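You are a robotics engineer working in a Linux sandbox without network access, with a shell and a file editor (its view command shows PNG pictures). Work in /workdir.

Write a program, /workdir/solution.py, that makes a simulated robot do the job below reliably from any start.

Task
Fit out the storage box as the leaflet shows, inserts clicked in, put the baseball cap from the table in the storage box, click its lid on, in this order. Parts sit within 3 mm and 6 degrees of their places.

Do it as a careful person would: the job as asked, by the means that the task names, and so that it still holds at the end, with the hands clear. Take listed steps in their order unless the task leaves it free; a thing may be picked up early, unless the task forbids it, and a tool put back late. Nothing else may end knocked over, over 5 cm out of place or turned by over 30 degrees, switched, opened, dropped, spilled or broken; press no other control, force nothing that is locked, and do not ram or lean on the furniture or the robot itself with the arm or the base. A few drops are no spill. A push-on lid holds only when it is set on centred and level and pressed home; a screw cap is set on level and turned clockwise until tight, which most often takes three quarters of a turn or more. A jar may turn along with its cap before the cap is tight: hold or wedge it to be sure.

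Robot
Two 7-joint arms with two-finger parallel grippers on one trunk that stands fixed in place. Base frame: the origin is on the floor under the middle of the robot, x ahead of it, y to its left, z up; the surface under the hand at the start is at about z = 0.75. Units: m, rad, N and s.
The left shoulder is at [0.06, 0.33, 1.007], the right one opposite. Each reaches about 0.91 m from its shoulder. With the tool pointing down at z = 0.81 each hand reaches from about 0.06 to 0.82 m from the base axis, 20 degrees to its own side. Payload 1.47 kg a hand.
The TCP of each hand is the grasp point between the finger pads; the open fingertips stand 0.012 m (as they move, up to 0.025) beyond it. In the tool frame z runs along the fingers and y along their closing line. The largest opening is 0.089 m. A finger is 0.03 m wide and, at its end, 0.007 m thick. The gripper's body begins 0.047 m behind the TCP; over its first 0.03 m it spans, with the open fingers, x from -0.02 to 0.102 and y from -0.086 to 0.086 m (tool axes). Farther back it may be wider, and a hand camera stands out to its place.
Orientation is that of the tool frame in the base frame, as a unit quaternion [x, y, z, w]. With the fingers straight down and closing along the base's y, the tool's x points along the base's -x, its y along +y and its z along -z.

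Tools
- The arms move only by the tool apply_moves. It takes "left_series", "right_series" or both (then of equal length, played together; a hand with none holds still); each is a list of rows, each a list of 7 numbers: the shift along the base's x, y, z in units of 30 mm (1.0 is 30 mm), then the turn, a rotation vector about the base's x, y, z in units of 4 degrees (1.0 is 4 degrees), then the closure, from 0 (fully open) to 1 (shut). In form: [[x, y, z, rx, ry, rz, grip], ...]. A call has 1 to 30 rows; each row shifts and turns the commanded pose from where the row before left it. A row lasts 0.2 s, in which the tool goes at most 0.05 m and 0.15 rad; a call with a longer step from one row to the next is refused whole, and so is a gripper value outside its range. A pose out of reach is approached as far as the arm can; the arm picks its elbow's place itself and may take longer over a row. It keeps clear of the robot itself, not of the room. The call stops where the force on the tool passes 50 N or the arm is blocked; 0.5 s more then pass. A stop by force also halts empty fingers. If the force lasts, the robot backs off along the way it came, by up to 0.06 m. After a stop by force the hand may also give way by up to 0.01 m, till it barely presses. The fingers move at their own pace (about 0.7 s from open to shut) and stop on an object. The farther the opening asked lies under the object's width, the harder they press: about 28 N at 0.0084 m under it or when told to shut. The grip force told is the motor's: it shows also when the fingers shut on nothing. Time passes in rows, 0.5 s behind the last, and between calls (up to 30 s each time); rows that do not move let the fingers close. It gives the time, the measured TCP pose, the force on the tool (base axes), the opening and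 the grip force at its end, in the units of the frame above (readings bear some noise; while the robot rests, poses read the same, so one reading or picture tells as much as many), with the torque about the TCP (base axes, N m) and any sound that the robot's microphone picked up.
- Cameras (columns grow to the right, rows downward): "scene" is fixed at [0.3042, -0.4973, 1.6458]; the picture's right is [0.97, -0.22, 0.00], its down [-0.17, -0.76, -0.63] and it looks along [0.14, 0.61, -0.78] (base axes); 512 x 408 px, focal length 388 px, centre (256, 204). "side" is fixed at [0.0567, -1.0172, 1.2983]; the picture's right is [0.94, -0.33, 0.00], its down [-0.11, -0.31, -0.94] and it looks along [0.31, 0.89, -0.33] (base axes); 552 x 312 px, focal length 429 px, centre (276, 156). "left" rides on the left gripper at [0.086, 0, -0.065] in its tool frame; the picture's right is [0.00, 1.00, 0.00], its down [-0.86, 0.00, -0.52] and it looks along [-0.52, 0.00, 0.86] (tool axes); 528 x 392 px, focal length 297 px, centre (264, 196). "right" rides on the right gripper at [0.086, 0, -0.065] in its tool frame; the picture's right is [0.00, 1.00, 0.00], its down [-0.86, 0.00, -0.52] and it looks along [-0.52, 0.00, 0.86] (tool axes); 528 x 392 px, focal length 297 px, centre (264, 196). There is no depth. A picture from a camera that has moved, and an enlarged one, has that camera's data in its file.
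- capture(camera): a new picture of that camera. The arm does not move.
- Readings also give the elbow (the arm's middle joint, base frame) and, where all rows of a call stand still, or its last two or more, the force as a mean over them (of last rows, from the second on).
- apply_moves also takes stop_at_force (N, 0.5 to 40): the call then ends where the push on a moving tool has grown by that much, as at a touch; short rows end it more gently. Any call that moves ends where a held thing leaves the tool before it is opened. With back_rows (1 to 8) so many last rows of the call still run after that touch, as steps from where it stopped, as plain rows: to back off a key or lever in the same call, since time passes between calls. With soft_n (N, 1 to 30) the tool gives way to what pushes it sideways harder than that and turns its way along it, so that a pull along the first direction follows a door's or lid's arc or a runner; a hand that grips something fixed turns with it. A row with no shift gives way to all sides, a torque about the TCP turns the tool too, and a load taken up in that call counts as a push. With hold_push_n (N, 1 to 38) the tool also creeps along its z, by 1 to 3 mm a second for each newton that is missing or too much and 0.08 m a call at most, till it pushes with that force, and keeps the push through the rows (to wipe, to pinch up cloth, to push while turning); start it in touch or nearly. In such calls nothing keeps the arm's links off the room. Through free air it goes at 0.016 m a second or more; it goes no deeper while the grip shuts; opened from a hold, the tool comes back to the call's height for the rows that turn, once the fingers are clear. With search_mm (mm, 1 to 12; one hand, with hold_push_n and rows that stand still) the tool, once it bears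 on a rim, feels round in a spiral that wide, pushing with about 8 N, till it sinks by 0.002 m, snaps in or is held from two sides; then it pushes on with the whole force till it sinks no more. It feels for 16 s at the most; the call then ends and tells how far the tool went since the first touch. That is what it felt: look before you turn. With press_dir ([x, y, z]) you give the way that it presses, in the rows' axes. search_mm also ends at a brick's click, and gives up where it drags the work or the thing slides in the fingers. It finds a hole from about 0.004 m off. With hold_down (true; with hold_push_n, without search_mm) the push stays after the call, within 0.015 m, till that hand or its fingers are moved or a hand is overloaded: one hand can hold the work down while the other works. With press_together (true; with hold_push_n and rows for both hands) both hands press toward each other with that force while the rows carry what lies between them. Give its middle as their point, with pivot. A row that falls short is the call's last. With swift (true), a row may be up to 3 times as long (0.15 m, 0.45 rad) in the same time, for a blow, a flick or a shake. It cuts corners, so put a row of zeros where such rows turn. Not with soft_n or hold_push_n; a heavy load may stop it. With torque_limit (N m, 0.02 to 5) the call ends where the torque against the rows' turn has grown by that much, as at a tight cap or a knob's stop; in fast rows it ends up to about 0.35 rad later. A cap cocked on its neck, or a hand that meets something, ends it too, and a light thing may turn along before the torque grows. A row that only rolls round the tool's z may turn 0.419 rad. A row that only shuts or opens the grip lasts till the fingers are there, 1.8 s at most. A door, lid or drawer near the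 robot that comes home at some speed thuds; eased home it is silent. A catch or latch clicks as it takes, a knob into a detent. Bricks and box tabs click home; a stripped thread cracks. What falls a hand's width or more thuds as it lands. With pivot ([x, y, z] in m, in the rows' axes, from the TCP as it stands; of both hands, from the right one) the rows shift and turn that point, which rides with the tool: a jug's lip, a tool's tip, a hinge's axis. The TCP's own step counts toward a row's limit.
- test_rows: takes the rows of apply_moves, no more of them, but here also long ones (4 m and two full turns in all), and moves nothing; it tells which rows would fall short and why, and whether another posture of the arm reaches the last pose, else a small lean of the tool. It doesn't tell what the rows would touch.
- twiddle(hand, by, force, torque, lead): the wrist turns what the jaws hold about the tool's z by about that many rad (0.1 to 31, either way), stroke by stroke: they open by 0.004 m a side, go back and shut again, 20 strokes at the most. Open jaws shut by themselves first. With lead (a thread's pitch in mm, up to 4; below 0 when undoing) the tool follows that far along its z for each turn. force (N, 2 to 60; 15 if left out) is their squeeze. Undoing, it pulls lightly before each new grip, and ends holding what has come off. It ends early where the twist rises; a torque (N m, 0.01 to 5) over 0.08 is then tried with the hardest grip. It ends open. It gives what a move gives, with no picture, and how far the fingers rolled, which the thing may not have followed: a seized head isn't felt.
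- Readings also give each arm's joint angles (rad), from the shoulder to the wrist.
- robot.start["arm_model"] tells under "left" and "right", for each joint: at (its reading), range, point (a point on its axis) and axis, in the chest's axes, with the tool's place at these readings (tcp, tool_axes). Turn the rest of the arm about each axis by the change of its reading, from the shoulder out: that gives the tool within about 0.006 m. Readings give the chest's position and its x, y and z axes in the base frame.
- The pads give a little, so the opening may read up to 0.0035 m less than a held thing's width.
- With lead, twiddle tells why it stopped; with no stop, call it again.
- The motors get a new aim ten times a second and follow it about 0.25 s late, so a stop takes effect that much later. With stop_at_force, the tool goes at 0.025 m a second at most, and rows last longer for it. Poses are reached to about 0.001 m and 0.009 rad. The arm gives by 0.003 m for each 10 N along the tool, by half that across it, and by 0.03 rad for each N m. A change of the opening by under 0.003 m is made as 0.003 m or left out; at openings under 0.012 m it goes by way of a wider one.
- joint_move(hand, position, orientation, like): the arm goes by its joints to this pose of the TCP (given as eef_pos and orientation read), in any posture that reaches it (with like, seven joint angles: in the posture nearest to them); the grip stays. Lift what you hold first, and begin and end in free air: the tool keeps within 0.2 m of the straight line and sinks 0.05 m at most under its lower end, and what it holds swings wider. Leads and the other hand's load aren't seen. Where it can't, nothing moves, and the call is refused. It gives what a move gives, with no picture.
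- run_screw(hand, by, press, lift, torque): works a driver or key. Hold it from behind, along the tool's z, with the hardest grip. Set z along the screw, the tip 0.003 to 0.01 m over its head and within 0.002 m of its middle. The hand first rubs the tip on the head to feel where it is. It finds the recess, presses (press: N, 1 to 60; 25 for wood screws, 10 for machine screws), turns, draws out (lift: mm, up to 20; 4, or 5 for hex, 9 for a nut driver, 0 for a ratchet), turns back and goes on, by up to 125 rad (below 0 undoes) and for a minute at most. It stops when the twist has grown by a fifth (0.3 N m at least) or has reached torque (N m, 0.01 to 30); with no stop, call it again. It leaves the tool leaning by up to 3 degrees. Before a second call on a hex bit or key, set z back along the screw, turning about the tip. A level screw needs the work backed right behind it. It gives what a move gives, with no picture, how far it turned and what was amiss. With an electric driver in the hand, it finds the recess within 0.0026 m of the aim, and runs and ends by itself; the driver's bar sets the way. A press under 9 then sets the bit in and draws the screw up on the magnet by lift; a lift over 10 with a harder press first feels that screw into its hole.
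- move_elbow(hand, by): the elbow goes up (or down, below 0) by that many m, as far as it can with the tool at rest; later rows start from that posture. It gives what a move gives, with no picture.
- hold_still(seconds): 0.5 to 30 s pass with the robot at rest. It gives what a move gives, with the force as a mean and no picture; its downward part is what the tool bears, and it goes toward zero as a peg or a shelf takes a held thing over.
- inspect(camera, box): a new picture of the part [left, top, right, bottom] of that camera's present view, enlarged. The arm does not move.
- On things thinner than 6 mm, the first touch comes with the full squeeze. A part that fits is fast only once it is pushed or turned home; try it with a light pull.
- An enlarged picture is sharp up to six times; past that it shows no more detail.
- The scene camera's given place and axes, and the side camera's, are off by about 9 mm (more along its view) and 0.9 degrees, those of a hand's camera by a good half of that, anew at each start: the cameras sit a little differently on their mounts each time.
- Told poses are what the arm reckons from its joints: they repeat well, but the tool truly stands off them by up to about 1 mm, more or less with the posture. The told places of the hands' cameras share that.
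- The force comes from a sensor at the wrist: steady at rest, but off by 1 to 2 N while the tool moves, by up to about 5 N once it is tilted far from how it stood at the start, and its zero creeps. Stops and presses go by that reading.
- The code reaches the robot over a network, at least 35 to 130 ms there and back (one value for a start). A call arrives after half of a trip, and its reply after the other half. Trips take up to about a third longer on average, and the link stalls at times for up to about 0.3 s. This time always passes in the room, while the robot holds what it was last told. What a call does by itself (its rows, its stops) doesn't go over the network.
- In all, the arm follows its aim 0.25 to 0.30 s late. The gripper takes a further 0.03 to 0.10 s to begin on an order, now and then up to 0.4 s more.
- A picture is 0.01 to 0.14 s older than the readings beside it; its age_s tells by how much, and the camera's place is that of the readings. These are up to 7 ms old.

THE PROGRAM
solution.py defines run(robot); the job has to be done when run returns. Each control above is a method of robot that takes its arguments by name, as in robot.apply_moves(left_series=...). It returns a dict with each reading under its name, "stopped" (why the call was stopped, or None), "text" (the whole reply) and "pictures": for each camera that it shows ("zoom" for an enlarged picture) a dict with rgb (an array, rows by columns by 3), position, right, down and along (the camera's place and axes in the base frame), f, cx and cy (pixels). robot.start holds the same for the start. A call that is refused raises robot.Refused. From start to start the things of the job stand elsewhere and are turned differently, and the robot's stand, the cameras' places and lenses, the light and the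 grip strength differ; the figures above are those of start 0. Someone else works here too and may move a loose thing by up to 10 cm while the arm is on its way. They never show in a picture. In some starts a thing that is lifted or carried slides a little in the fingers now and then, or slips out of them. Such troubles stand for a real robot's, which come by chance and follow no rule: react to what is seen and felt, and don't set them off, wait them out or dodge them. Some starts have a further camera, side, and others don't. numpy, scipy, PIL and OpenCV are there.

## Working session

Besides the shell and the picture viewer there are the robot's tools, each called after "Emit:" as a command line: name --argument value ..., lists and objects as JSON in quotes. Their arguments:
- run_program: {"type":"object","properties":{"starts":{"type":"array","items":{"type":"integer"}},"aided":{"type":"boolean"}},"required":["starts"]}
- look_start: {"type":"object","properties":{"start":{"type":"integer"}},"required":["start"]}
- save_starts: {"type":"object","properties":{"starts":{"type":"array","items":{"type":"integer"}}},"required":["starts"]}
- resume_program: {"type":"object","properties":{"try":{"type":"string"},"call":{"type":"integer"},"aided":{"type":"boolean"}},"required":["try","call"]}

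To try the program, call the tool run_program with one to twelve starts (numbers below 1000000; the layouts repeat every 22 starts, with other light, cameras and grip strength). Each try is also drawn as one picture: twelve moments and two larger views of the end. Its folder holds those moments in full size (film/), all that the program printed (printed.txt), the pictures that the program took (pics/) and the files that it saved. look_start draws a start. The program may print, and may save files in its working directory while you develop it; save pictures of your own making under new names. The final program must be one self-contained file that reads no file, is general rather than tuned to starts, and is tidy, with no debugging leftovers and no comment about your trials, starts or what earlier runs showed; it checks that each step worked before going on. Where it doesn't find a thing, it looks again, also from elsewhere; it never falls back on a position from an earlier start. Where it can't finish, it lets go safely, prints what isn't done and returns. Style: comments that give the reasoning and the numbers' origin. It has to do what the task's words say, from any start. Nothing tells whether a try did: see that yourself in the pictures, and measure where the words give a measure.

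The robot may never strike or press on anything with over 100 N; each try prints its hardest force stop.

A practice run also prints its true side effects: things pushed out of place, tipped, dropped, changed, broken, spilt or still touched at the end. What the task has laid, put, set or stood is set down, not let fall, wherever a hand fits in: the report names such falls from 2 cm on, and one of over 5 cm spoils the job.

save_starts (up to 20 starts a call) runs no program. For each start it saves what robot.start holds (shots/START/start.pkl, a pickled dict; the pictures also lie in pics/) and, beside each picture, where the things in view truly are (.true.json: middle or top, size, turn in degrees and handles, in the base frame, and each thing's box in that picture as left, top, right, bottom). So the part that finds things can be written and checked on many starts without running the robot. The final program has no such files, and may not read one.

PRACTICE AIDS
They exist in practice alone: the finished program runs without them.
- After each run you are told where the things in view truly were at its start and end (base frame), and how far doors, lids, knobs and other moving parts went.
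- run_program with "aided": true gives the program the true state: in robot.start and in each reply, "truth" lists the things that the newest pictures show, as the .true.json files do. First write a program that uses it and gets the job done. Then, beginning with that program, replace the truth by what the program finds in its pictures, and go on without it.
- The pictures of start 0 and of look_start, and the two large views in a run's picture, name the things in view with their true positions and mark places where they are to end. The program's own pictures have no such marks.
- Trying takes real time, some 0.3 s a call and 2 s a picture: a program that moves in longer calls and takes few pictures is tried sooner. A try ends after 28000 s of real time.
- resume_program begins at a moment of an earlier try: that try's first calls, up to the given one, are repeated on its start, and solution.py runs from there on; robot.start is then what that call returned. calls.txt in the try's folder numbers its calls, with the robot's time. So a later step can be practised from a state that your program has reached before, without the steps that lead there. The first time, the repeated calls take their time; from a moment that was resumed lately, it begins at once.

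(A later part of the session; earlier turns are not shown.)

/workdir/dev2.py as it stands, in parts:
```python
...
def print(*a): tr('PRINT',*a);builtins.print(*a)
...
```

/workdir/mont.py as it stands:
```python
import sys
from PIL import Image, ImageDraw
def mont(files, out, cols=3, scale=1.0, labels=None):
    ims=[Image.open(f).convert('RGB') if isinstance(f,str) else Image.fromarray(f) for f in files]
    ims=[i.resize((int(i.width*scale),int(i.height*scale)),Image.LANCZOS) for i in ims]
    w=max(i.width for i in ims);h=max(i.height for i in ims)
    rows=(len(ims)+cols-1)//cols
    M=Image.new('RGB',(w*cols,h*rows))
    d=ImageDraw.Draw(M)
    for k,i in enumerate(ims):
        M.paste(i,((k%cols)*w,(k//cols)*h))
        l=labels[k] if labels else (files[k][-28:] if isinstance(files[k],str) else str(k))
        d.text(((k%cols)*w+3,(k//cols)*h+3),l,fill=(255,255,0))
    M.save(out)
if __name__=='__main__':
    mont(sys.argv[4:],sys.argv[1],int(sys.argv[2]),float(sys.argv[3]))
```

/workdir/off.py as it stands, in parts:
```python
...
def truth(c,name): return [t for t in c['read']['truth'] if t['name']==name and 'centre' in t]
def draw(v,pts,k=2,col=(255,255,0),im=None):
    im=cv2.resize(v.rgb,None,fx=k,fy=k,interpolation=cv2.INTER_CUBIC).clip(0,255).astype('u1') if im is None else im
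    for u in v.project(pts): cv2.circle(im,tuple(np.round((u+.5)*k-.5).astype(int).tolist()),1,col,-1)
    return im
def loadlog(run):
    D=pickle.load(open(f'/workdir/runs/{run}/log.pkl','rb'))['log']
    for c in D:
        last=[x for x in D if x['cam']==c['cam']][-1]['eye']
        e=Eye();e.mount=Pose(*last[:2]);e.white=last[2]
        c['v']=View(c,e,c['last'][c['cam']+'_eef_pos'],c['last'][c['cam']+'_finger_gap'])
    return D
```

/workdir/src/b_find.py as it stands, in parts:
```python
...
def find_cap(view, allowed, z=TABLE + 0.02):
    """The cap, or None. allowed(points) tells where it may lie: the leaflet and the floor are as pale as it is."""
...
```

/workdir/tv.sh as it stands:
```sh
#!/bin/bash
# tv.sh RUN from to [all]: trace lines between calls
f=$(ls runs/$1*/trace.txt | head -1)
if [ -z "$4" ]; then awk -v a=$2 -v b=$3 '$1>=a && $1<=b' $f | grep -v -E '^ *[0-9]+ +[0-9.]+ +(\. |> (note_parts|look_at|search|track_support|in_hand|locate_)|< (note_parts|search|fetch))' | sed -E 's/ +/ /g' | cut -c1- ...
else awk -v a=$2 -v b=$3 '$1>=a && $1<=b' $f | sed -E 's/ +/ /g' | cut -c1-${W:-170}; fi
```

```bash
cd /workdir && grep -h PRINT runs/040_start*/trace.txt | sed -E 's/.*PRINT //' | sort | uniq -c | sort -rn; echo; for f in runs/041_start*/trace.txt; do echo "== ${f:5:11}"; grep PRINT $f | sed -E 's/^ *([0-9]+) +[0-9.]+ +PRINT /\1 /' | cut -c1-110; done | grep -v "injected slip" | head -150
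```

```text
      9 fitting a drying capsule: the drying capsule doesn't click in this way up
      9 The box is fitted out, the cap is in it and the lid is clicked on.
      6 clicking the lid on: the lid is nowhere to be seen
      3 fitting a drying capsule: the support is no longer where it was
      3 fitting a drying capsule: the drying capsule is no longer where it was
      3 fitting a brim rest: the brim rest is nowhere to be seen
      2 fitting a drying capsule: the left hand stopped 18 mm short (out of reach)
      2 fitting a drying capsule: the drying capsule doesn't go into its seat
      1 putting in the cap: the cap is no longer where it was
      1 lid on box [-0.0056  0.0008  0.0959] 0.7830411003935951 [ 0.0398 -0.0013  0.9992]
      1 lid on box [-0.0047 -0.0676  0.0968] 0.983748462065455 [0.0387 0.0262 0.9989]
      1 lid on box [-0.0043 -0.0676  0.0975] 0.08642599201321217 [0.0245 0.0317 0.9992]
      1 lid on box [-0.0036  0.0026  0.0977] 0.12057869910499906 [ 0.0973 -0.019   0.9951]
      1 lid on box [-0.0032 -0.0686  0.0941] 0.07282415396427377 [0.0004 0.0338 0.9994]
      1 lid on box [-0.0022 -0.0671  0.0942] -0.009140070845653157 [-0.0006  0.0327  0.9995]
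      1 lid on box [-0.002   0.0001  0.0923] -0.29632256552391556 [0.0052 0.0073 1.    ]
      1 lid on box [-0.0019  0.0007  0.0931] 0.2504285364892917 [-0.0026  0.0078  1.    ]
      1 lid on box [-0.0018 -0.0704  0.0966] -0.2721820506812333 [0.1263 0.0332 0.9914]
      1 lid on box [-0.0018 -0.0678  0.0943] 0.24262167919227703 [0.0037 0.0332 0.9994]
      1 lid on box [-0.0017 -0.0002  0.0929] -0.03740875437115806 [0.0078 0.012  0.9999]
      1 lid on box [-0.0014  0.0011  0.0945] 0.7149149039883307 [ 0.0982 -0.003   0.9952]
      1 lid on box [-0.0013 -0.068   0.0936] 0.27363085845118773 [-0.0029  0.0318  0.9995]
      1 lid on box [-0.0013 -0.0672  0.0942] 0.4888575831192739 [0.0056 0.0313 0.9995]
      1 lid on box [-0.0012 -0.0024  0.0938] 0.3133417889270645 [0.002  0.0122 0.9999]
      1 lid on box [-0.0009  0.      0.0928] -0.25277402940791777 [-0.0026  0.0059  1.    ]
      1 lid on box [-0.0007 -0.0008  0.0921] 0.09401077352959897 [0.0038 0.0065 1.    ]
      1 lid on box [-0.0007 -0.0005  0.0931] -0.006095738553983368 [-0.0063  0.005   1.    ]
      1 lid on box [-0.0002  0.0009  0.0969] 0.09404588389024265 [-0.0034 -0.0069  1.    ]
      1 lid on box [ 0.0006 -0.0667  0.0991] 0.26375720283650367 [-0.0329  0.0372  0.9988]
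      1 lid on box [ 0.     -0.0013  0.0919] -0.9090372007269414 [0.0069 0.0104 0.9999]
      1 lid [0.5946 0.5486 0.75  ] -90.63405227456548 0.6007580319656534 [0.     0.0005 0.    ] 50.0
      1 lid [0.5945 0.521  0.75  ] -90.95744492098648 0.5999923412172321 [0.     0.0265 0.    ] 50.0
      1 lid [0.5895 0.6498 0.75  ] -90.56569926305069 0.700027845250645 [0.     0.0009 0.    ] 40.0
      1 lid [0.5872 0.6199 0.75  ] -90.23188192342562 0.69945380860332 [0.    0.031 0.   ] 40.0
      1 lid [0.5704 0.7565 0.75  ] -91.29712161664018 0.7992002582341958 [0. 0. 0.] 25.0
      1 lid [0.5697 0.7489 0.75  ] -90.31649511630467 0.7996365632262942 [0.    0.006 0.   ] 25.0
      1 lid [0.5684 0.7046 0.75  ] -91.0303472571638 0.7970974612087655 [0.    0.046 0.   ] 25.0
      1 lid [0.566  0.6579 0.75  ] -93.66767550272478 0.7505343665165543 [0.     0.0382 0.    ] 30.000000000000007
      1 lid [0.5659 0.6954 0.75  ] -93.63479374239864 0.7490391130069153 [0. 0. 0.] 30.000000000000007
      1 lid [0.539 0.762 0.75 ] -86.97425801641687 0.7996789297612301 [0.     0.0001 0.    ] 30.000000000000007
      1 lid [0.5381 0.7111 0.75  ] -86.86103828088328 0.7990326044129494 [0.     0.0506 0.    ] 30.000000000000007
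      1 lid [0.5329 0.598  0.75  ] -90.77011512267711 0.6503965492333512 [0.     0.0004 0.    ] 50.0
      1 lid [0.5311 0.5707 0.75  ] -90.11240611819355 0.6498018328419103 [0.     0.0287 0.    ] 50.0
      1 lid [0.516  0.5414 0.75  ] -90.86421714839771 0.5998036738086021 [0.     0.0038 0.    ] 60.0
      1 lid [0.5145 0.5134 0.75  ] -90.44692686250768 0.5977533078808653 [0.     0.0308 0.    ] 60.0
      1 lid [0.5022 0.5659 0.75  ] -91.9416700568619 0.6496201091479518 [0.     0.0288 0.    ] 50.0
      1 lid [0.5008 0.546  0.75  ] -90.80349648690242 0.6002302217115407 [0. 0. 0.] 60.0
      1 lid [0.4998 0.5214 0.75  ] -90.03296337549122 0.5996595168954684 [0.     0.0258 0.    ] 60.0
      1 lid [0.4947 0.754  0.75  ] -91.7290634692253 0.8022413390495124 [0.     0.0013 0.    ] 20.0
      1 lid [0.4926 0.7125 0.75  ] -90.69318267844999 0.8014200057380971 [0.     0.0432 0.    ] 25.0
      1 fitting a drying capsule: what the right hand held has slipped out
      1 fitting a drying capsule: the right hand stopped 5 mm short (out of reach)
      1 fitting a drying capsule: the left hand stopped 19 mm short (out of reach)
      1 fitting a drying capsule: the left hand stopped 18 mm short (stopped in row 9 (left hand): the arm was blocked (hand on something outside); the commanded pose is now the measured one)
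      1 fitting a drying capsule: the left hand stopped 13 mm short (stopped in row 11 (left hand): the arm was blocked (forearm on something outside); the commanded pose is now the measured one)
      1 fitting a drying capsule: the left hand stopped 13 mm short (stopped in row 10 (left hand): the arm was blocked (hand on something outside); the commanded pose is now the measured one)
      1 fitting a drying capsule, letting go: what the right hand held has slipped out
      1 fitting a cedar ring: the cedar ring is no longer where it was
      1 fitting a brim rest: the brim rest doesn't go into its seat
      1 check drying capsule 1.0 [0.0007 0.0008 0.0002] True
      1 check drying capsule 1.0 [-0.0013  0.0006  0.0002] True
      1 check drying capsule 1.0 [-0.0011  0.0005 -0.0006] True
      1 check drying capsule 1.0 [-0.0011  0.0003 -0.0021] True
      1 check drying capsule 1.0 [-0.0011  0.0003 -0.0011] True
      1 check drying capsule 1.0 [-0.001   0.0006 -0.0012] True
      1 check drying capsule 1.0 [-0.001   0.0005 -0.0019] True
      1 check drying capsule 1.0 [-0.0009  0.0005  0.0001] True
      1 check drying capsule 1.0 [-0.0007  0.0007  0.001 ] True
      1 check drying capsule 1.0 [-0.0007  0.0007  0.0009] True
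      1 check drying capsule 1.0 [-0.0004  0.0008  0.0015] True
      1 check drying capsule 1.0 [ 0.0009  0.0007 -0.0008] True
      1 check drying capsule 1.0 [ 0.0009  0.0005 -0.0025] True
      1 check drying capsule 1.0 [ 0.0009  0.0005 -0.0018] True
      1 check drying capsule 1.0 [ 0.0008  0.0006 -0.0023] True
      1 check drying capsule 1.0 [ 0.0007  0.0007 -0.002 ] True
      1 check drying capsule 1.0 [ 0.0007  0.0007 -0.001 ] True
      1 check drying capsule 1.0 [ 0.0007  0.0004 -0.0025] True
      1 check drying capsule 1.0 [ 0.0006  0.0006 -0.0011] True
      1 check drying capsule 1.0 [ 0.0005  0.0006 -0.0016] True
      1 check cedar ring 1.0 [0.0005 0.0001 0.0001] True
      1 check cedar ring 1.0 [0.0004 0.0001 0.0007] True
      1 check cedar ring 1.0 [0.0003 0.0002 0.0009] True
      1 check cedar ring 1.0 [0.0003 0.0002 0.0007] True
      1 check cedar ring 1.0 [0.0003 0.0001 0.0013] True
      1 check cedar ring 1.0 [0.0003 0.0001 0.0011] True
      1 check cedar ring 1.0 [-0.0006  0.0001  0.0062] True
      1 check cedar ring 1.0 [-0.0004 -0.0001  0.007 ] True
      1 check cedar ring 1.0 [-0.0003  0.      0.005 ] True
      1 check cedar ring 1.0 [-0.0002 -0.0002  0.0061] True
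      1 check cedar ring 1.0 [-0.0002 -0.0001  0.0061] True
      1 check cedar ring 1.0 [-0.0002 -0.      0.0051] True
      1 check cedar ring 1.0 [-0.0002  0.0001  0.0048] True
      1 check cedar ring 1.0 [-0.0001 -0.0001  0.0035] True
      1 check cedar ring 1.0 [-0.0001  0.0002  0.0065] True
      1 check cedar ring 1.0 [-0.     -0.0001  0.0033] True
      1 check cedar ring 0.9852941176470589 [ 0.0006  0.0003 -0.0002] True
      1 check cedar ring 0.9705882352941176 [0.0003 0.0002 0.0009] True
      1 check cedar ring 0.9558823529411765 [0.0007 0.0001 0.0001] True
      1 check cedar ring 0.9558823529411765 [0.0004 0.0002 0.0015] True
      1 check brim rest 1.0 [-0.0012  0.0002 -0.0011] True
      1 check brim rest 1.0 [-0.0009  0.0008 -0.001 ] True
      1 check brim rest 1.0 [-0.0005  0.0005 -0.0011] True
      1 check brim rest 1.0 [-0.0005  0.0003 -0.0011] True
      1 check brim rest 0.75 [-0.0006  0.0005 -0.0009] True
      1 check brim rest 0.71875 [-0.0007  0.0001 -0.0008] False
      1 check brim rest 0.625 [-0.001   0.0002 -0.0006] True
      1 check brim rest 0.625 [-0.0005  0.0002 -0.0011] True
      1 check brim rest 0.53125 [-0.0004  0.0003 -0.0008] True
      1 check brim rest 0.53125 [-0.0003  0.0002 -0.0005] True
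      1 cap pinch [0.7482 0.1517 0.7796] 0.0048 7.2
      1 cap pinch [0.7005 0.031  0.7798] 0.0023 27.9
      1 cap pinch [0.6973 0.0205 0.7803] 0.0061 14.4
      1 cap pinch [0.6926 0.1085 0.7802] 0.0025 28.2
      1 cap pinch [0.6917 0.012  0.7795] 0.0027 5.7
      1 cap pinch [0.6394 0.1586 0.7807] 0.0029 5.3
      1 cap pinch [0.5664 0.1374 0.7794] 0.0033 4.6
      1 cap pinch [ 0.7442 -0.0236  0.7802] 0.0059 17.3
      1 cap pinch [ 0.6427 -0.0415  0.78  ] 0.0029 28.1
      1 cap pinch [ 0.6352 -0.046   0.7801] 0.0024 27.8
      1 cap in box [0.0707 0.1156]
      1 cap in box [0.0704 0.1168]
      1 cap in box [0.0702 0.1152]
      1 cap in box [0.0697 0.1161]
      1 cap in box [0.0696 0.1127]
      1 cap in box [0.0695 0.1152]
      1 cap in box [0.0693 0.117 ]
      1 cap in box [0.0687 0.114 ]
      1 cap in box [0.0672 0.1118]
      1 cap in box [0.067  0.1051]
      1 Not done: fitting a drying capsule; fitting a drying capsule; checking the inserts; centring the crown support; putting in the cap; clicking the lid on
      1 Not done: fitting a brim rest; fitting a cedar ring; fitting a cedar ring; fitting a drying capsule; fitting a drying capsule; checking the inserts; centring the crown support; putting in the cap; clicking the lid on
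      1 Not done: clicking the lid on

== 041_start27
39 INJECT Support [125.  -0. 150.]
195 INJECT Ring [ 26.  -3. 129.]
365 INJECT Capsule [  0. -35. 141.]
481 fitting a drying capsule: the drying capsule doesn't click in this way up
667 fitting a drying capsule: the drying capsule doesn't click in this way up
936 end
== 041_start29
104 INJECT Rest [ -4. -98.  70.]
144 fitting a brim rest: the brim rest is no longer where it was
210 INJECT Ring [  0.  10. 129.]
524 INJECT Cap [146.  89. 274.]
646 end
== 041_start31
39 INJECT Support [109. -60. 148.]
46 laying in the crown support, letting go: the left hand stopped 10 mm short (stopped in row 21 (left hand): 
111 INJECT Rest [ -2. -98. 128.]
159 fitting a brim rest: the support is no longer where it was
390 fitting a drying capsule: the drying capsule doesn't click in this way up
560 fitting a drying capsule: the drying capsule doesn't click in this way up
702 INJECT Cap [ 94.  64. 276.]
714 putting in the cap: the left hand stopped 9 mm short (stopped in row 8 (left hand): the force on the tool 
727 putting in the cap: the left hand stopped 8 mm short (stopped in row 8 (left hand): the force on the tool 
740 putting in the cap: the left hand stopped 9 mm short (stopped in row 8 (left hand): the force on the tool 
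759 putting in the cap: the fingers caught no cloth
775 putting in the cap: the fingers caught no cloth
792 putting in the cap: the fingers caught no cloth
795 FAILED putting in the cap
828 clicking the lid on: the left hand stopped 30 mm short (out of reach)
860 clicking the lid on: the left hand stopped 36 mm short (out of reach)
894 clicking the lid on: the left hand stopped 37 mm short (out of reach)
929 clicking the lid on: the left hand stopped 37 mm short (out of reach)
965 clicking the lid on: the left hand stopped 39 mm short (out of reach)
995  line 1724, in fingertips_on
== 041_start33
36 INJECT Support [170. -65. 148.]
167 fitting a cedar ring: the fingers missed the cedar ring
195 INJECT Ring [ 55. -13. 135.]
215 fitting a cedar ring: the fingers missed the cedar ring
322 fitting a cedar ring: the cedar ring doesn't click in this way up
622 fitting a drying capsule: the drying capsule doesn't click in this way up
759 INJECT Cap [116.  63. 274.]
777 putting in the cap: the fingers caught no cloth
792 putting in the cap: the fingers caught no cloth
808 putting in the cap: the fingers caught no cloth
811 FAILED putting in the cap
965 end
== 041_start35
36 INJECT Support [ 55. -56. 148.]
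43 laying in the crown support, letting go: the left hand stopped 8 mm short (stopped in row 21 (left hand): t
105 INJECT Rest [ 109. -133.  135.]
131 fitting a brim rest: the fingers missed the brim rest
151 fitting a brim rest: neither hand can get at the brim rest
190 fitting a brim rest: the fingers missed the brim rest
318 INJECT Ring [103. -48. 135.]
411 fitting a cedar ring: what the left hand held has slipped out
497 fitting a cedar ring: the cedar ring doesn't click in this way up
728 fitting a drying capsule: the drying capsule doesn't click in this way up
1039 end
== 041_start37
36 INJECT Support [ 95. -23. 148.]
43 laying in the crown support, letting go: the left hand stopped 9 mm short (stopped in row 21 (left hand): t
146 fitting a cedar ring: what the left hand held has slipped out
314 INJECT Capsule [111. -76. 147.]
344 fitting a drying capsule: the drying capsule is no longer where it was
431 fitting a drying capsule: the drying capsule doesn't click in this way up
473 fitting a drying capsule: what the right hand held has slipped out
597 fitting a drying capsule: neither hand can get at the drying capsule
617 fitting a drying capsule: neither hand can get at the drying capsule
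637 fitting a drying capsule: neither hand can get at the drying capsule
639 FAILED fitting a drying capsule
660 checking the inserts: neither hand can get at the drying capsule
683 checking the inserts: neither hand can get at the drying capsule
706 checking the inserts: neither hand can get at the drying capsule
708 FAILED checking the inserts
836 end
== 041_start39
76 INJECT Rest [ -2. -98.  56.]
124 fitting a brim rest: the support is no longer where it was
196 INJECT Ring [  0.  10. 129.]
417 fitting a drying capsule: the drying capsule doesn't click in this way up
599 fitting a drying capsule: the drying capsule doesn't click in this way up
741 INJECT Cap [ 23.  43. 276.]
846 clicking the lid on: the left hand stopped 33 mm short (out of reach)
883 clicking the lid on: the left hand stopped 34 mm short (out of reach)
920 clicking the lid on: the left hand stopped 34 mm short (out of reach)
957 clicking the lid on: the left hand stopped 35 mm short (out of reach)
1013 clicking the lid on: the left hand stopped 37 mm short (out of reach)
1039 r=f(self,*a,**k)
== 041_start41
38 INJECT Support [ 38. -34. 148.]
45 laying in the crown support, letting go: the left hand stopped 8 mm short (stopped in row 21 (left hand): t
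135 INJECT Rest [  41. -115.  135.]
172 fitting a brim rest: the left hand stopped 24 mm short (stopped in row 6 (left hand): the force on the too
204 fitting a brim rest: the left hand stopped 13 mm short (stopped in row 9 (left hand): the force on the too
272 fitting a brim rest: the support is no longer where it was
315 fitting a brim rest: what the left hand held has slipped out
372 fitting a brim rest: what the left hand held has slipped out
418 fitting a brim rest: the left hand stopped 65 mm short (out of reach)
485 fitting a brim rest: the left hand stopped 64 mm short (out of reach)
553 fitting a brim rest: the cap is nowhere to be seen
613 fitting a brim rest: the cap is nowhere to be seen
666 fitting a brim rest: the left hand stopped 53 mm short (out of reach)
734 fitting a brim rest: the cap is nowhere to be seen
795 fitting a brim rest: the cap is nowhere to be seen
848 fitting a brim rest: the left hand stopped 82 mm short (out of reach)
850 FAILED fitting a brim rest
905 fitting a cedar ring: the support is no longer where it was
934 INJECT Ring [-123.  115.  135.]
961 fitting a cedar ring: what the left hand held has slipped out
1080 fitting a cedar ring: the cedar ring is not felt in its seat
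1115 fitting a cedar ring: the crown support is nowhere to be seen
1149 fitting a cedar ring: the crown support is nowhere to be seen
1163 min(TRAVEL, self.pose.t[2]) - 0.02 else 0.03, within)
== 041_start43
63 fitting a brim rest: the brim rest is no longer where it was
91 INJECT Rest [ 134. -148.  135.]
114 fitting a brim rest: neither hand can get at the brim rest
134 fitting a brim rest: neither hand can get at the brim rest
154 fitting a brim rest: neither hand can get at the brim rest
156 FAILED fitting a brim rest
180 INJECT Ring [ 0. 10. 68.]
457 checking the inserts: neither hand can get at the brim rest
480 checking the inserts: neither hand can get at the brim rest
503 checking the inserts: neither hand can get at the brim rest
505 FAILED checking the inserts
542 INJECT Cap [ 24.  47. 276.]
593 putting in the cap: the left hand stopped 104 mm short (out of reach)
600 putting in the cap: the left hand stopped 47 mm short (out of reach)
607 putting in the cap: the left hand stopped 106 mm short (out of reach)
614 putting in the cap: the left hand stopped 214 mm short (out of reach)
625 putting in the cap: the left hand stopped 142 mm short (out of reach)
677 putting in the cap: the cap is nowhere to be seen
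726 putting in the cap: the left hand stopped 17 mm short (out of reach)
754 putting in the cap: the left hand stopped 49 mm short (out of reach)
769 putting in the cap: the left hand stopped 53 mm short (out of reach)
825 putting in the cap: the cap is nowhere to be seen
867 putting in the cap: the left hand stopped 74 mm short (out of reach)
927 putting in the cap: the cap is nowhere to be seen
986 putting in the cap: the cap is nowhere to be seen
988 FAILED putting in the cap
1077 end
== 041_start44
73 INJECT Rest [ -2. -98.  91.]
123 fitting a brim rest: the support is no longer where it was
316 INJECT Capsule [ 73. -83. 147.]
428 fitting a drying capsule: the drying capsule doesn't click in this way up
649 INJECT Cap [108.  38. 275.]
672 putting in the cap: the fingers caught no cloth
688 putting in the cap: the fingers caught no cloth
```

```bash
cd /workdir && W=200 ./tv.sh 041_start43 91 114 | head -30; echo; W=200 ./tv.sh 041_start37 565 597 | head -24; cat t44.py | head -40
```

```text
 91 150.2 PRINT INJECT Rest [ 134. -148. 135.]
 94 153.7 PRINT fitting a brim rest: injected slip
 94 153.7 > recover
 97 157.0 > insert Rest [0 -0.0980]
 97 157.0 > repose P([0.6223 0.4085 1.0097] yaw 0.0 tilt 148.8)
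 100 160.3 PIC 17 left im rest [0.639, 0.278, 0.76] y-172.0 t180
 100 160.3 < locate_support SupportP([0.6627 0.4086 0.7505] yaw -88.3 tilt 0.4)0.00
 100 160.3 > fetch Rest
 100 160.3 > seek Rest
 100 160.3 > repose P([0.4783 0.2743 0.96 ] yaw 0.0 tilt 148.8)
 103 163.7 PIC 18 left 
 104 165.2 > repose P([0.595 0.2779 0.96 ] yaw 0.0 tilt 148.8)
 107 168.4 PIC 19 left 
 107 168.4 < seek RestP([0.6387 0.2776 0.759 ] yaw 8.3 tilt 172.5)0.86
 107 168.4 > set_aside RestP([0.6387 0.2776 0.759 ] yaw 8.3 tilt 172.5)0.86 .
 107 168.4 < set_aside False
 108 172.7 > repose P([0.6224 0.4086 1.0097] yaw 0.0 tilt 148.8)
 111 175.1 PIC 20 left 
 111 175.1 < locate_support SupportP([0.6625 0.4087 0.7504] yaw -88.2 tilt 0.3)0.00
 111 175.1 > repose P([0.6914 0.1587 1.0097] yaw 0.0 tilt 148.8)
 114 178.1 PIC 21 left 
 114 178.1 PRINT fitting a brim rest: neither hand can get at the brim rest
 114 178.1 > recover

 565 870.6 PIC 67 left 
 565 870.6 > repose P([ 0.4097 -0.12 1.0697] yaw 0.0 tilt 148.8)
 568 873.3 PIC 68 left 
 568 873.3 > repose P([0.4597 0. 1.0697] yaw 0.0 tilt 148.8)
 571 877.6 PIC 69 left 
 571 877.6 > repose P([0.2797 0.15 1.0697] yaw 0.0 tilt 148.8)
 574 881.2 PIC 70 left 
 574 881.2 > repose P([0.42 0.55 1.02] yaw 30.0 tilt 160.0)
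 576 885.4 > repose P([ 0.3797 -0.36 1.0697] yaw 0.0 tilt 148.8)
 579 888.0 PIC 71 right 
 579 888.0 > repose P([ 0.6597 -0.25 1.0697] yaw 0.0 tilt 148.8)
 582 892.0 PIC 72 right 
 582 892.0 > repose P([0.6797 0.05 1.0697] yaw 0.0 tilt 148.8)
 585 895.5 PIC 73 right 
 585 895.5 > repose P([ 0.36 -0.58 1.02] yaw -40.0 tilt 160.0)
 587 901.2 > repose P([0.7633 0.2389 0.96 ] yaw 0.0 tilt 148.8)
 590 905.1 PIC 74 left 
 590 905.1 < seek CapsuleP([0.8042 0.2398 0.7586] yaw 30.7 tilt 88.6)1.00
 590 905.1 > set_aside CapsuleP([0.8042 0.2398 0.7586] yaw 30.7 tilt 88.6)1.00 .
 590 905.1 < set_aside False
 591 912.6 > repose P([0.5763 0.3115 1.0097] yaw 0.0 tilt 148.8)
 594 916.9 PIC 75 left 
 594 916.9 < locate_support SupportP([0.6189 0.3114 0.7524] yaw -87.8 tilt 0.1)0.00
 594 916.9 > repose P([0.6468 0.044 1.0097] yaw 0.0 tilt 148.8)
import sys;A=sys.argv[1:];sys.argv=sys.argv[:1]
exec(open('t14.py').read().split("if __name__")[0])
def plan(part,g,board):
    o=part.kind.__name__[:3]+':'
    for _ in range(6):
        grip=next((x for x in free_grips(L,part,g,proper_grips) if x.seats),None)
        if grip: return o+'L'
        for grips,arm in product((proper_grips,rough_grips),(L,R) if part.t[1]>-.1 else (R,L)):
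            spot=None
            for grip in islice(free_grips(arm,part,g,grips),4):
                spot=free_spot(arm,[L,R],part,grip,g,board.t[0]-.06)
                if spot: break
            if spot: break
        else: return o+'FAIL'
        part=spot[1];o+='%s%s%s>'%(arm.side[0],'' if grips is proper_grips else '~','(lying)' if part.lying else '(inv)' if part.upside_down else '')
    return o+'LOOP'
for s in map(int,A):
    board,box,cap,sup,parts,l=world(s);out=[];t0=time.time();fit=None
    for kind in(Support,Rest,Ring,Ring,Capsule,Capsule):
        c=[p for p in parts if p.kind is kind]
        if kind is not Support and not c: out.append('none');continue
        part=sup if kind is Support else max(c,key=lambda p:p.pose.t[1])
        if part in parts: parts.remove(part)
        g=chart_ground(board,box,cap,parts,fit);out.append(plan(part,g,board));fit=box.shifted(BOX_FLOOR*UP)
    x,y=box.t[:2]+[-.08,-.16];Z=lambda h:(x,y,TABLE+h);Y=turn(UP,s*37)
    odd=[Part(Ring,Pose(Y@turn([1,0,0],90),Z(.0185))),Part(Ring,Pose(Y@OVER.R,Z(.008)),sure=True),Part(Rest,Pose(turn(UP,s*3-30)@turn([1,0,0],90),Z(.016))),Part(Rest,Pose(turn(UP,s*3-30)@OVER.R,Z(.01))),
         Part(Capsule,fit*Pose.level(*SOCKETS[1],.017)*OVER,sure=True),Part(Ring,fit*Pose.level(*RING_PEGS[s%2],.011)*OVER,sure=True)]
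    out+=['|']+[plan(p,g,board) for p in odd]
    g=chart_ground(board,box,cap,[],None)
    out+=[plan(Part(Support,p),g,board) for p in(box*Pose.level(.1,-.03,.05,10)*Pose(turn([0,1,0],35)),box*Pose.level(.03,0,.1,20),box*Pose.level(0,0,.003,180))]
    print(s,' '.join(out),'%.0fs'%(time.time()-t0),flush=True)
```

```bash
cd /workdir && W=230 ./tv.sh 041_start41 135 275 | grep -v -E '(> touch|< touch|> repose|> release|> reach_down|> carry|> seek|> fetch)' | head -60
```

```text
 135 207.0 PRINT INJECT Rest [ 41. -115. 135.]
 138 210.4 PRINT fitting a brim rest: injected slip
 138 210.4 > recover
 141 214.0 > insert Rest [0 -0.0980]
 144 217.4 PIC 21 left im rest [0.547, 0.216, 0.765] y-68.0 t0
 144 217.4 < locate_support SupportP([0.6625 0.2553 0.7521] yaw -88.4 tilt 0.1)0.00
 147 221.0 PIC 22 left 
 147 221.0 < seek RestP([0.5468 0.2154 0.7652] yaw -67.6 tilt 0.3)0.99
 147 221.0 > set_aside RestP([0.5468 0.2154 0.7652] yaw -67.6 tilt 0.3)0.99 .
 147 221.0 > drag brim rest [0.5468 0.2154 0.775 ] [[ 1. 0. 0.]
 147 221.0 > fingertips_on [0.5468 0.2154 0.775 ] [[ 1. 0. 0.]
 157 244.0 < fingertips_on 0.0000
 162 251.0 < set_aside True
 165 254.7 PIC 23 left support [0.663, 0.26, 0.774] y-89.0 t0; im rest [0.546, 0.229, 0.765] y-69.0 t0
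 165 254.7 < seek RestP([0.5467 0.2287 0.7654] yaw -69.3 tilt 0.7)1.00
 165 254.7 > set_aside RestP([0.5467 0.2287 0.7654] yaw -69.3 tilt 0.7)1.00 .
 165 254.7 > pick left RestP([0.5467 0.2287 0.7654] yaw -69.3 tilt 0.7)1.00 Grip(lean 0 face 165 open 0.047 seats False) .
 170 264.9 PIC 24 left 
 172 268.0 PRINT fitting a brim rest: the left hand stopped 24 mm short (stopped in row 6 (left hand): the force on the tool changed by as much as was asked; the commanded pose now lies on the row's line, as far along as the tool 
 172 268.0 > recover
 175 272.4 > insert Rest [0 -0.0980]
 178 276.2 PIC 25 left age box [0.66, 0.256, 0.8] y-89.0 t0; support [0.66, 0.26, 0.774] y-90.0 t0; im rest [0.543, 0.23, 0.765] y-70.0 t0
 178 276.2 < locate_support SupportP([0.6607 0.2581 0.7521] yaw -89.6 tilt 0.1)0.00
 181 279.9 PIC 26 left 
 181 279.9 < seek RestP([0.5436 0.2287 0.7655] yaw 110.4 tilt 0.6)1.00
 181 279.9 > set_aside RestP([0.5436 0.2287 0.7655] yaw 110.4 tilt 0.6)1.00 .
 181 279.9 > drag brim rest [0.5436 0.2287 0.775 ] [[ 1. 0. 0.]
 181 279.9 > fingertips_on [0.5436 0.2287 0.775 ] [[ 1. 0. 0.]
 189 297.7 < fingertips_on -0.0002
 194 304.5 < set_aside True
 197 308.0 PIC 27 left age box [0.67, 0.256, 0.8] y-89.0 t0; support [0.673, 0.26, 0.774] y-90.0 t0; im rest [0.557, 0.229, 0.765] y-69.0 t0
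 197 308.0 < seek RestP([0.5574 0.2287 0.7652] yaw -69.4 tilt 0.5)1.00
 197 308.0 > set_aside RestP([0.5574 0.2287 0.7652] yaw -69.4 tilt 0.5)1.00 .
 197 308.0 > pick left RestP([0.5574 0.2287 0.7652] yaw -69.4 tilt 0.5)1.00 Grip(lean 10 face 195 open 0.047 seats False) .
 202 319.2 PIC 28 left 
 204 322.8 PRINT fitting a brim rest: the left hand stopped 13 mm short (stopped in row 9 (left hand): the force on the tool changed by as much as was asked; the commanded pose now lies on the row's line, as far along as the tool 
 204 322.8 > recover
 207 327.0 > insert Rest [0 -0.0980]
 210 331.3 PIC 29 left age box [0.665, 0.255, 0.8] y-89.0 t0; support [0.668, 0.258, 0.774] y-90.0 t0; im rest [0.552, 0.227, 0.765] y-63.0 t0
 210 331.3 < locate_support SupportP([0.6693 0.2565 0.7518] yaw -89.7 tilt 0.1)0.00
 213 334.8 PIC 30 left 
 213 334.8 < seek RestP([0.5528 0.2268 0.7655] yaw -63.2 tilt 0.7)1.00
 213 334.8 > set_aside RestP([0.5528 0.2268 0.7655] yaw -63.2 tilt 0.7)1.00 .
 213 334.8 > drag brim rest [0.5528 0.2268 0.775 ] [[ 1. 0. 0.]
 213 334.8 > fingertips_on [0.5528 0.2268 0.775 ] [[ 1. 0. 0.]
 224 355.9 < fingertips_on 0.0000
 229 362.7 < set_aside True
 232 366.2 PIC 31 left age box [0.679, 0.255, 0.8] y-89.0 t0; support [0.682, 0.258, 0.774] y-90.0 t0; im rest [0.566, 0.227, 0.765] y-63.0 t0
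 232 366.2 < seek RestP([0.5665 0.2263 0.7654] yaw -63.2 tilt 0.4)1.00
 232 366.2 > set_aside RestP([0.5665 0.2263 0.7654] yaw -63.2 tilt 0.4)1.00 .
 232 366.2 > pick left RestP([0.5665 0.2263 0.7654] yaw -63.2 tilt 0.4)1.00 Grip(lean 10 face 180 open 0.040 seats False) .
 237 377.1 PIC 32 left 
 244 391.5 < pick P([0.001 0. 0.0191] yaw -180.0 tilt 169.6)
 244 391.5 > set_down left Rest P([0.001 0. 0.0191] yaw -180.0 tilt 169.6) P([0.4623 0.0027 0.7871] yaw -39.1 tilt 170.0) 0.0400 .
 254 409.1 < set_aside True
 258 415.1 PIC 33 left age box [0.671, 0.253, 0.8] y-90.0 t0; support [0.375, -0.072, 0.787] y115.0 t5; im rest [0.468, 0.004, 0.775] y141.0 t5
 258 415.1 < seek RestP([0.4681 0.0027 0.7755] yaw 141.0 tilt 5.4)1.00
 258 415.1 > pick left RestP([0.4681 0.0027 0.7755] yaw 141.0 tilt 5.4)1.00 Grip(lean 15 face 180 open 0.048 seats True) .
 263 424.4 PIC 34 left 
 268 432.1 < pick P([0.001 0. 0.0208] yaw 0.0 tilt 165.0)
```

```bash
cd /workdir && W=210 ./tv.sh 041_start37 462 476 all | grep -v -E '> (note_parts|look_at|search)' | head -30; W=200 ./tv.sh 041_start41 237 246 all | grep ' \. l'
```

```text
 462 717.7 . l apply 2 [0.4203 0.5499 1.0212] F [ 0.3 -0.9 -0.3] g 0.0883 0.1 
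 463 719.0 . r apply 1 [ 0.3601 -0.58 1.0199] F [-0.5 -0.7 -0.3] g 0.0359 0.0 
 463 719.0 > reach_down right P([0.4683 0.0079 0.8377] yaw 143.8 tilt 155.0) .
 463 719.0 > repose P([0.4683 0.0079 0.96 ] yaw 143.8 tilt 155.0)
 464 721.8 . r joint 0 [0.4683 0.0081 0.9597] F [-0.2 -0.6 -0.6] g 0.0359 0.0 
 465 724.9 . r apply 12 [0.4679 0.0081 0.8377] F [-0.6 -0.1 0.1] g 0.0359 0.1 
 466 724.9 PIC 57 right 
 467 726.3 . r apply 3 [0.4708 0.0066 0.8231] F [-0.5 -0.4 -0.4] g 0.0359 0.2 
 468 727.5 . r apply 2 [0.4685 0.0071 0.8223] F [-0.4 -0.1 -0.5] g 0.0359 0.0 
 469 730.1 . r apply 10 [0.4697 0.0073 0.788 ] F [-0.4 -0.3 -0.3] g 0.0359 0.1 
 470 731.4 . r apply 1 [0.4697 0.0074 0.7879] F [-0.2 -0.5 -0.5] g 0.02 24.8 
 471 733.1 . r apply 5 [0.4695 0.0076 0.8189] F [-0.5 -0.3 -0.9] g 0.02 25.3 
 471 733.1 < pick P([-0.004 0. 0.0236] yaw 179.8 tilt 115.7)
 471 733.1 > set_down right Capsule P([-0.004 0. 0.0236] yaw 179.8 tilt 115.7) P([ 0.4607 -0.0123 0.7867] yaw 38.4 tilt 115.0) 0.0360 .
 471 733.1 > carry right Capsule P([-0.004 0. 0.0236] yaw 179.8 tilt 115.7) P([ 0.4607 -0.0123 0.7867] yaw 38.4 tilt 115.0) 0.0300 .
 473 736.4 . r apply 28 [0.4665 0.0018 0.8163] F [-0.4 -0.5 -0.8] g 0.01 0.0 stopped in row 9 (right hand): the held thing left the tool; the commanded pose is now the measured one 
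 473 736.4 PRINT fitting a drying capsule: what the right hand held has slipped out
 473 736.4 > recover
 474 737.5 . r apply 1 [0.4665 0.0017 0.8165] F [-0.8 -0.5 -0.5] g 0.0159 0.1 
 475 739.8 . r apply 8 [0.4665 0.0017 0.9593] F [-0.5 0. -0.5] g 0.0159 0.1 
 476 741.2 . r apply 1 [0.4663 0.002 0.9594] F [-0.2 0.3 -0.3] g 0.0888 0.1 
 476 741.2 > insert Capsule [0 -0.0360]
 476 741.2 > locate_box
 476 741.2 > locate_support [0.6177 0.3109 0.7515]
 476 741.2 > repose P([ 0.36 -0.58 1.02] yaw -40.0 tilt 160.0)
 238 378.4 . l apply 3 [0.568 0.2224 0.819 ] F [-0.3 0.6 0.2] g 0.04 0.0 
 239 381.0 . l apply 10 [0.5693 0.2216 0.7861] F [1.4 0.2 4.2] g 0.0405 0.8 
 240 382.0 . l apply 2 [0.5692 0.222 0.7862] F [2.6 0. 6.9] g 0.0408 1.9 
 241 383.0 . l apply 2 [0.5686 0.222 0.7844] F [2.7 1. 8.6] g 0.0408 1.8 
 242 384.0 . l apply 2 [0.5685 0.222 0.7843] F [3. 0. 9.5] g 0.0408 1.7 
 243 389.6 . l apply 1 [0.5678 0.2216 0.7842] F [ 1.1 0.7 10.4] g 0.04 28.0 
 244 391.5 . l apply 5 [0.5657 0.2229 0.8081] F [ 0. 0.5 -1.2] g 0.04 27.6 
 246 397.8 . l apply 28 [0.4622 0.0027 0.8172] F [ 0. 0.3 -1.1] g 0.04 27.6 
```

```bash
cd /workdir && W=200 ./tv.sh 041_start33 759 777 all | grep -v -E '> (note_parts|look_at|search|repose)' | head -34;  W=200 ./tv.sh 041_start43 542 600 | grep -E 'PIC|locate_cap|PRINT|cap' | head -20
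```

```text
 759 1132.1 . l apply 12 [0.7159 0.1801 1.0383] F [-0.5 -0.8 -1.2] g 0.0029 6.5 ['stops so far: 2']
 759 1132.1 PRINT INJECT Cap [116. 63. 274.]
 760 1133.1 . l apply 1 [0.7159 0.1801 1.0384] F [-0.5 -1.1 -0.5] g 0.0328 0.0 ['stops so far: 2']
 761 1134.5 . l apply 4 [0.7159 0.1801 1.0384] F [-0.2 -0.6 -0.7] g 0.0328 0.1 ['stops so far: 2']
 762 1135.5 . l apply 1 [0.7159 0.1801 1.0384] F [-0.2 -1.2 -0.6] g 0.0 23.3 ['stops so far: 2']
 762 1135.5 PRINT putting in the cap: injected slip
 762 1135.5 > recover
 763 1136.5 . l apply 1 [0.7159 0.1801 1.0384] F [-0.5 -1. -0.8] g 0.006 0.1 ['stops so far: 2']
 764 1137.9 . l apply 1 [0.7159 0.18 1.0383] F [-0.4 -1.1 -0.6] g 0.0888 0.1 ['stops so far: 2']
 764 1137.9 > put_cap
 764 1137.9 > locate_cap [0.7159 0.1801 1.0384]
 765 1139.1 . l joint 0 [0.6757 0.1796 1.0095] F [-0.5 -0.8 -0.7] g 0.0888 0.0 ['stops so far: 2']
 766 1140.1 . l apply 2 [0.6752 0.1807 1.0097] F [-0.3 -1. -0.7] g 0.0888 0.0 ['stops so far: 2']
 767 1140.1 PIC 78 left all cap [0.741, 0.165, 0.821] yNone t0.878
 767 1140.1 < search Cap([0.7048 0.179 0.77 ] pinch [0.7248 0.137 0.77 ] yaw -172)
 768 1141.5 . l apply 1 [0.6751 0.1806 1.0097] F [-0.3 -1. -0.8] g 0.0595 0.0 ['stops so far: 2']
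 768 1141.5 > reach_down left P([0.7146 0.1357 0.854 ] yaw 7.8 tilt 155.0) .
 769 1142.6 . l joint 0 [0.7153 0.1362 0.96 ] F [ 0.2 -0.4 -0.6] g 0.0595 0.0 ['stops so far: 2']
 770 1144.8 . l apply 8 [0.7137 0.1345 0.8848] F [-0.4 -0.8 -0.6] g 0.0595 0.1 ['stops so far: 2']
 771 1147.1 . l apply 8 [0.7148 0.136 0.8541] F [-0.6 -0.8 -0.4] g 0.0595 0.0 ['stops so far: 2']
 772 1147.1 PIC 79 left all cap [0.745, 0.157, 0.812] yNone t0.873
 773 1149.2 . l apply 7 [0.6981 0.1573 0.8534] F [-0.3 -1.7 -1.2] g 0.0595 0.1 ['stops so far: 2']
 773 1149.2 > touch 0.0894
 774 1153.1 . l apply 30 [0.6976 0.1568 0.8327] F [-0.1 -2. 0.5] g 0.0595 0.0 stopped in row 17 (left hand): the force on the tool changed by as much as was asked; the commanded pose now l ['stops so 
 775 1154.3 . l apply 3 [0.6978 0.1564 0.8317] F [-0.3 -2.3 1.9] g 0.0595 0.0 ['stops so far: 2']
 776 1155.1 . l apply 1 [0.6982 0.1569 0.8318] F [-0.9 -1.9 0.6] g 0.0595 0.1 ['stops so far: 2']
 776 1155.1 < touch True
 777 1156.3 . l apply 1 [0.6981 0.1568 0.8314] F [-0.6 -0.9 -0.7] g 0.0 23.0 ['stops so far: 2']
 777 1156.3 cap pinch [0.6981 0.1568 0.8314] 0.0 23.0
 777 1156.3 PRINT putting in the cap: the fingers caught no cloth
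 777 1156.3 > recover
 542 787.0 PRINT INJECT Cap [ 24. 47. 276.]
 545 790.6 PRINT putting in the cap: injected slip
 547 793.0 > put_cap
 550 795.1 PIC 88 left all cap [0.729, 0.385, 0.794] yNone t0.856
 552 796.8 PIC 89 left 
 555 799.4 PIC 90 left 
 558 801.9 PIC 91 left 
 561 804.8 PIC 92 left 
 564 807.7 PIC 93 left 
 567 811.9 PIC 94 left 
 570 815.3 PIC 95 left 
 573 819.3 PIC 96 left 
 576 822.1 PIC 97 left 
 579 825.3 PIC 98 left 
 582 828.2 PIC 99 left 
 585 831.4 PIC 100 left 
 588 834.1 PIC 101 left 
 593 837.3 PRINT putting in the cap: the left hand stopped 104 mm short (out of reach)
 595 838.8 > put_cap
 600 842.1 PRINT putting in the cap: the left hand stopped 47 mm short (out of reach)
```

```bash
cd /workdir && cat > t54.py <<'E'
from off import *
ims=[]
for run,k in(('041_start43',88),('041_start43',89),('041_start33',78),('041_start31',None),('041_start44',None),('041_start47',None)):
    D=loadlog(run)
    if k is None: k=[i for i,c in enumerate(D) if c['tag'].startswith('put_cap/locate_cap')][2]
    c=D[k];v=c['v'];b=[truth(x,'storage box') for x in D[:k+1] if truth(x,'storage box')][-1][0]['centre']
    on=lambda p:(p[...,0]>.15)&(p[...,1]<.8)&~((p[...,0]>b[0]+.19)&(p[...,1]>b[1]-.17))
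    cap=find_cap(v,on);print(run,k,cap and (cap.t,cap.pinch,round(cap.yaw)),truth(c,'baseball cap') and truth(c,'baseball cap')[0]['centre'])
    im=(v.rgb*200/np.percentile(v.grey,98)).clip(0,255).astype('u1')
    if cap: draw(v,cap.outline,1,im=im);draw(v,cap.pinch[None],1,(255,0,0),im=im)
    ims.append(im)
cv2.imwrite('v/a.png',cv2.resize(np.vstack([np.hstack(ims[:3]),np.hstack(ims[3:])]),None,fx=.85,fy=.85)[...,::-1])
E
python3 t54.py
```

```text
041_start43 88 None [0.729, 0.385, 0.794]
041_start43 89 None [0.729, 0.385, 0.794]
041_start33 78 (array([0.7 , 0.18, 0.77]), array([0.72, 0.14, 0.77]), -172) [0.741, 0.165, 0.821]
041_start31 75 (array([0.53, 0.23, 0.77]), array([0.57, 0.21, 0.77]), 27) [0.578, 0.225, 0.823]
041_start44 68 (array([0.71, 0.28, 0.77]), array([0.73, 0.27, 0.77]), 21) [0.741, 0.279, 0.812]
041_start47 71 None [0.668, 0.38, 0.79]
```

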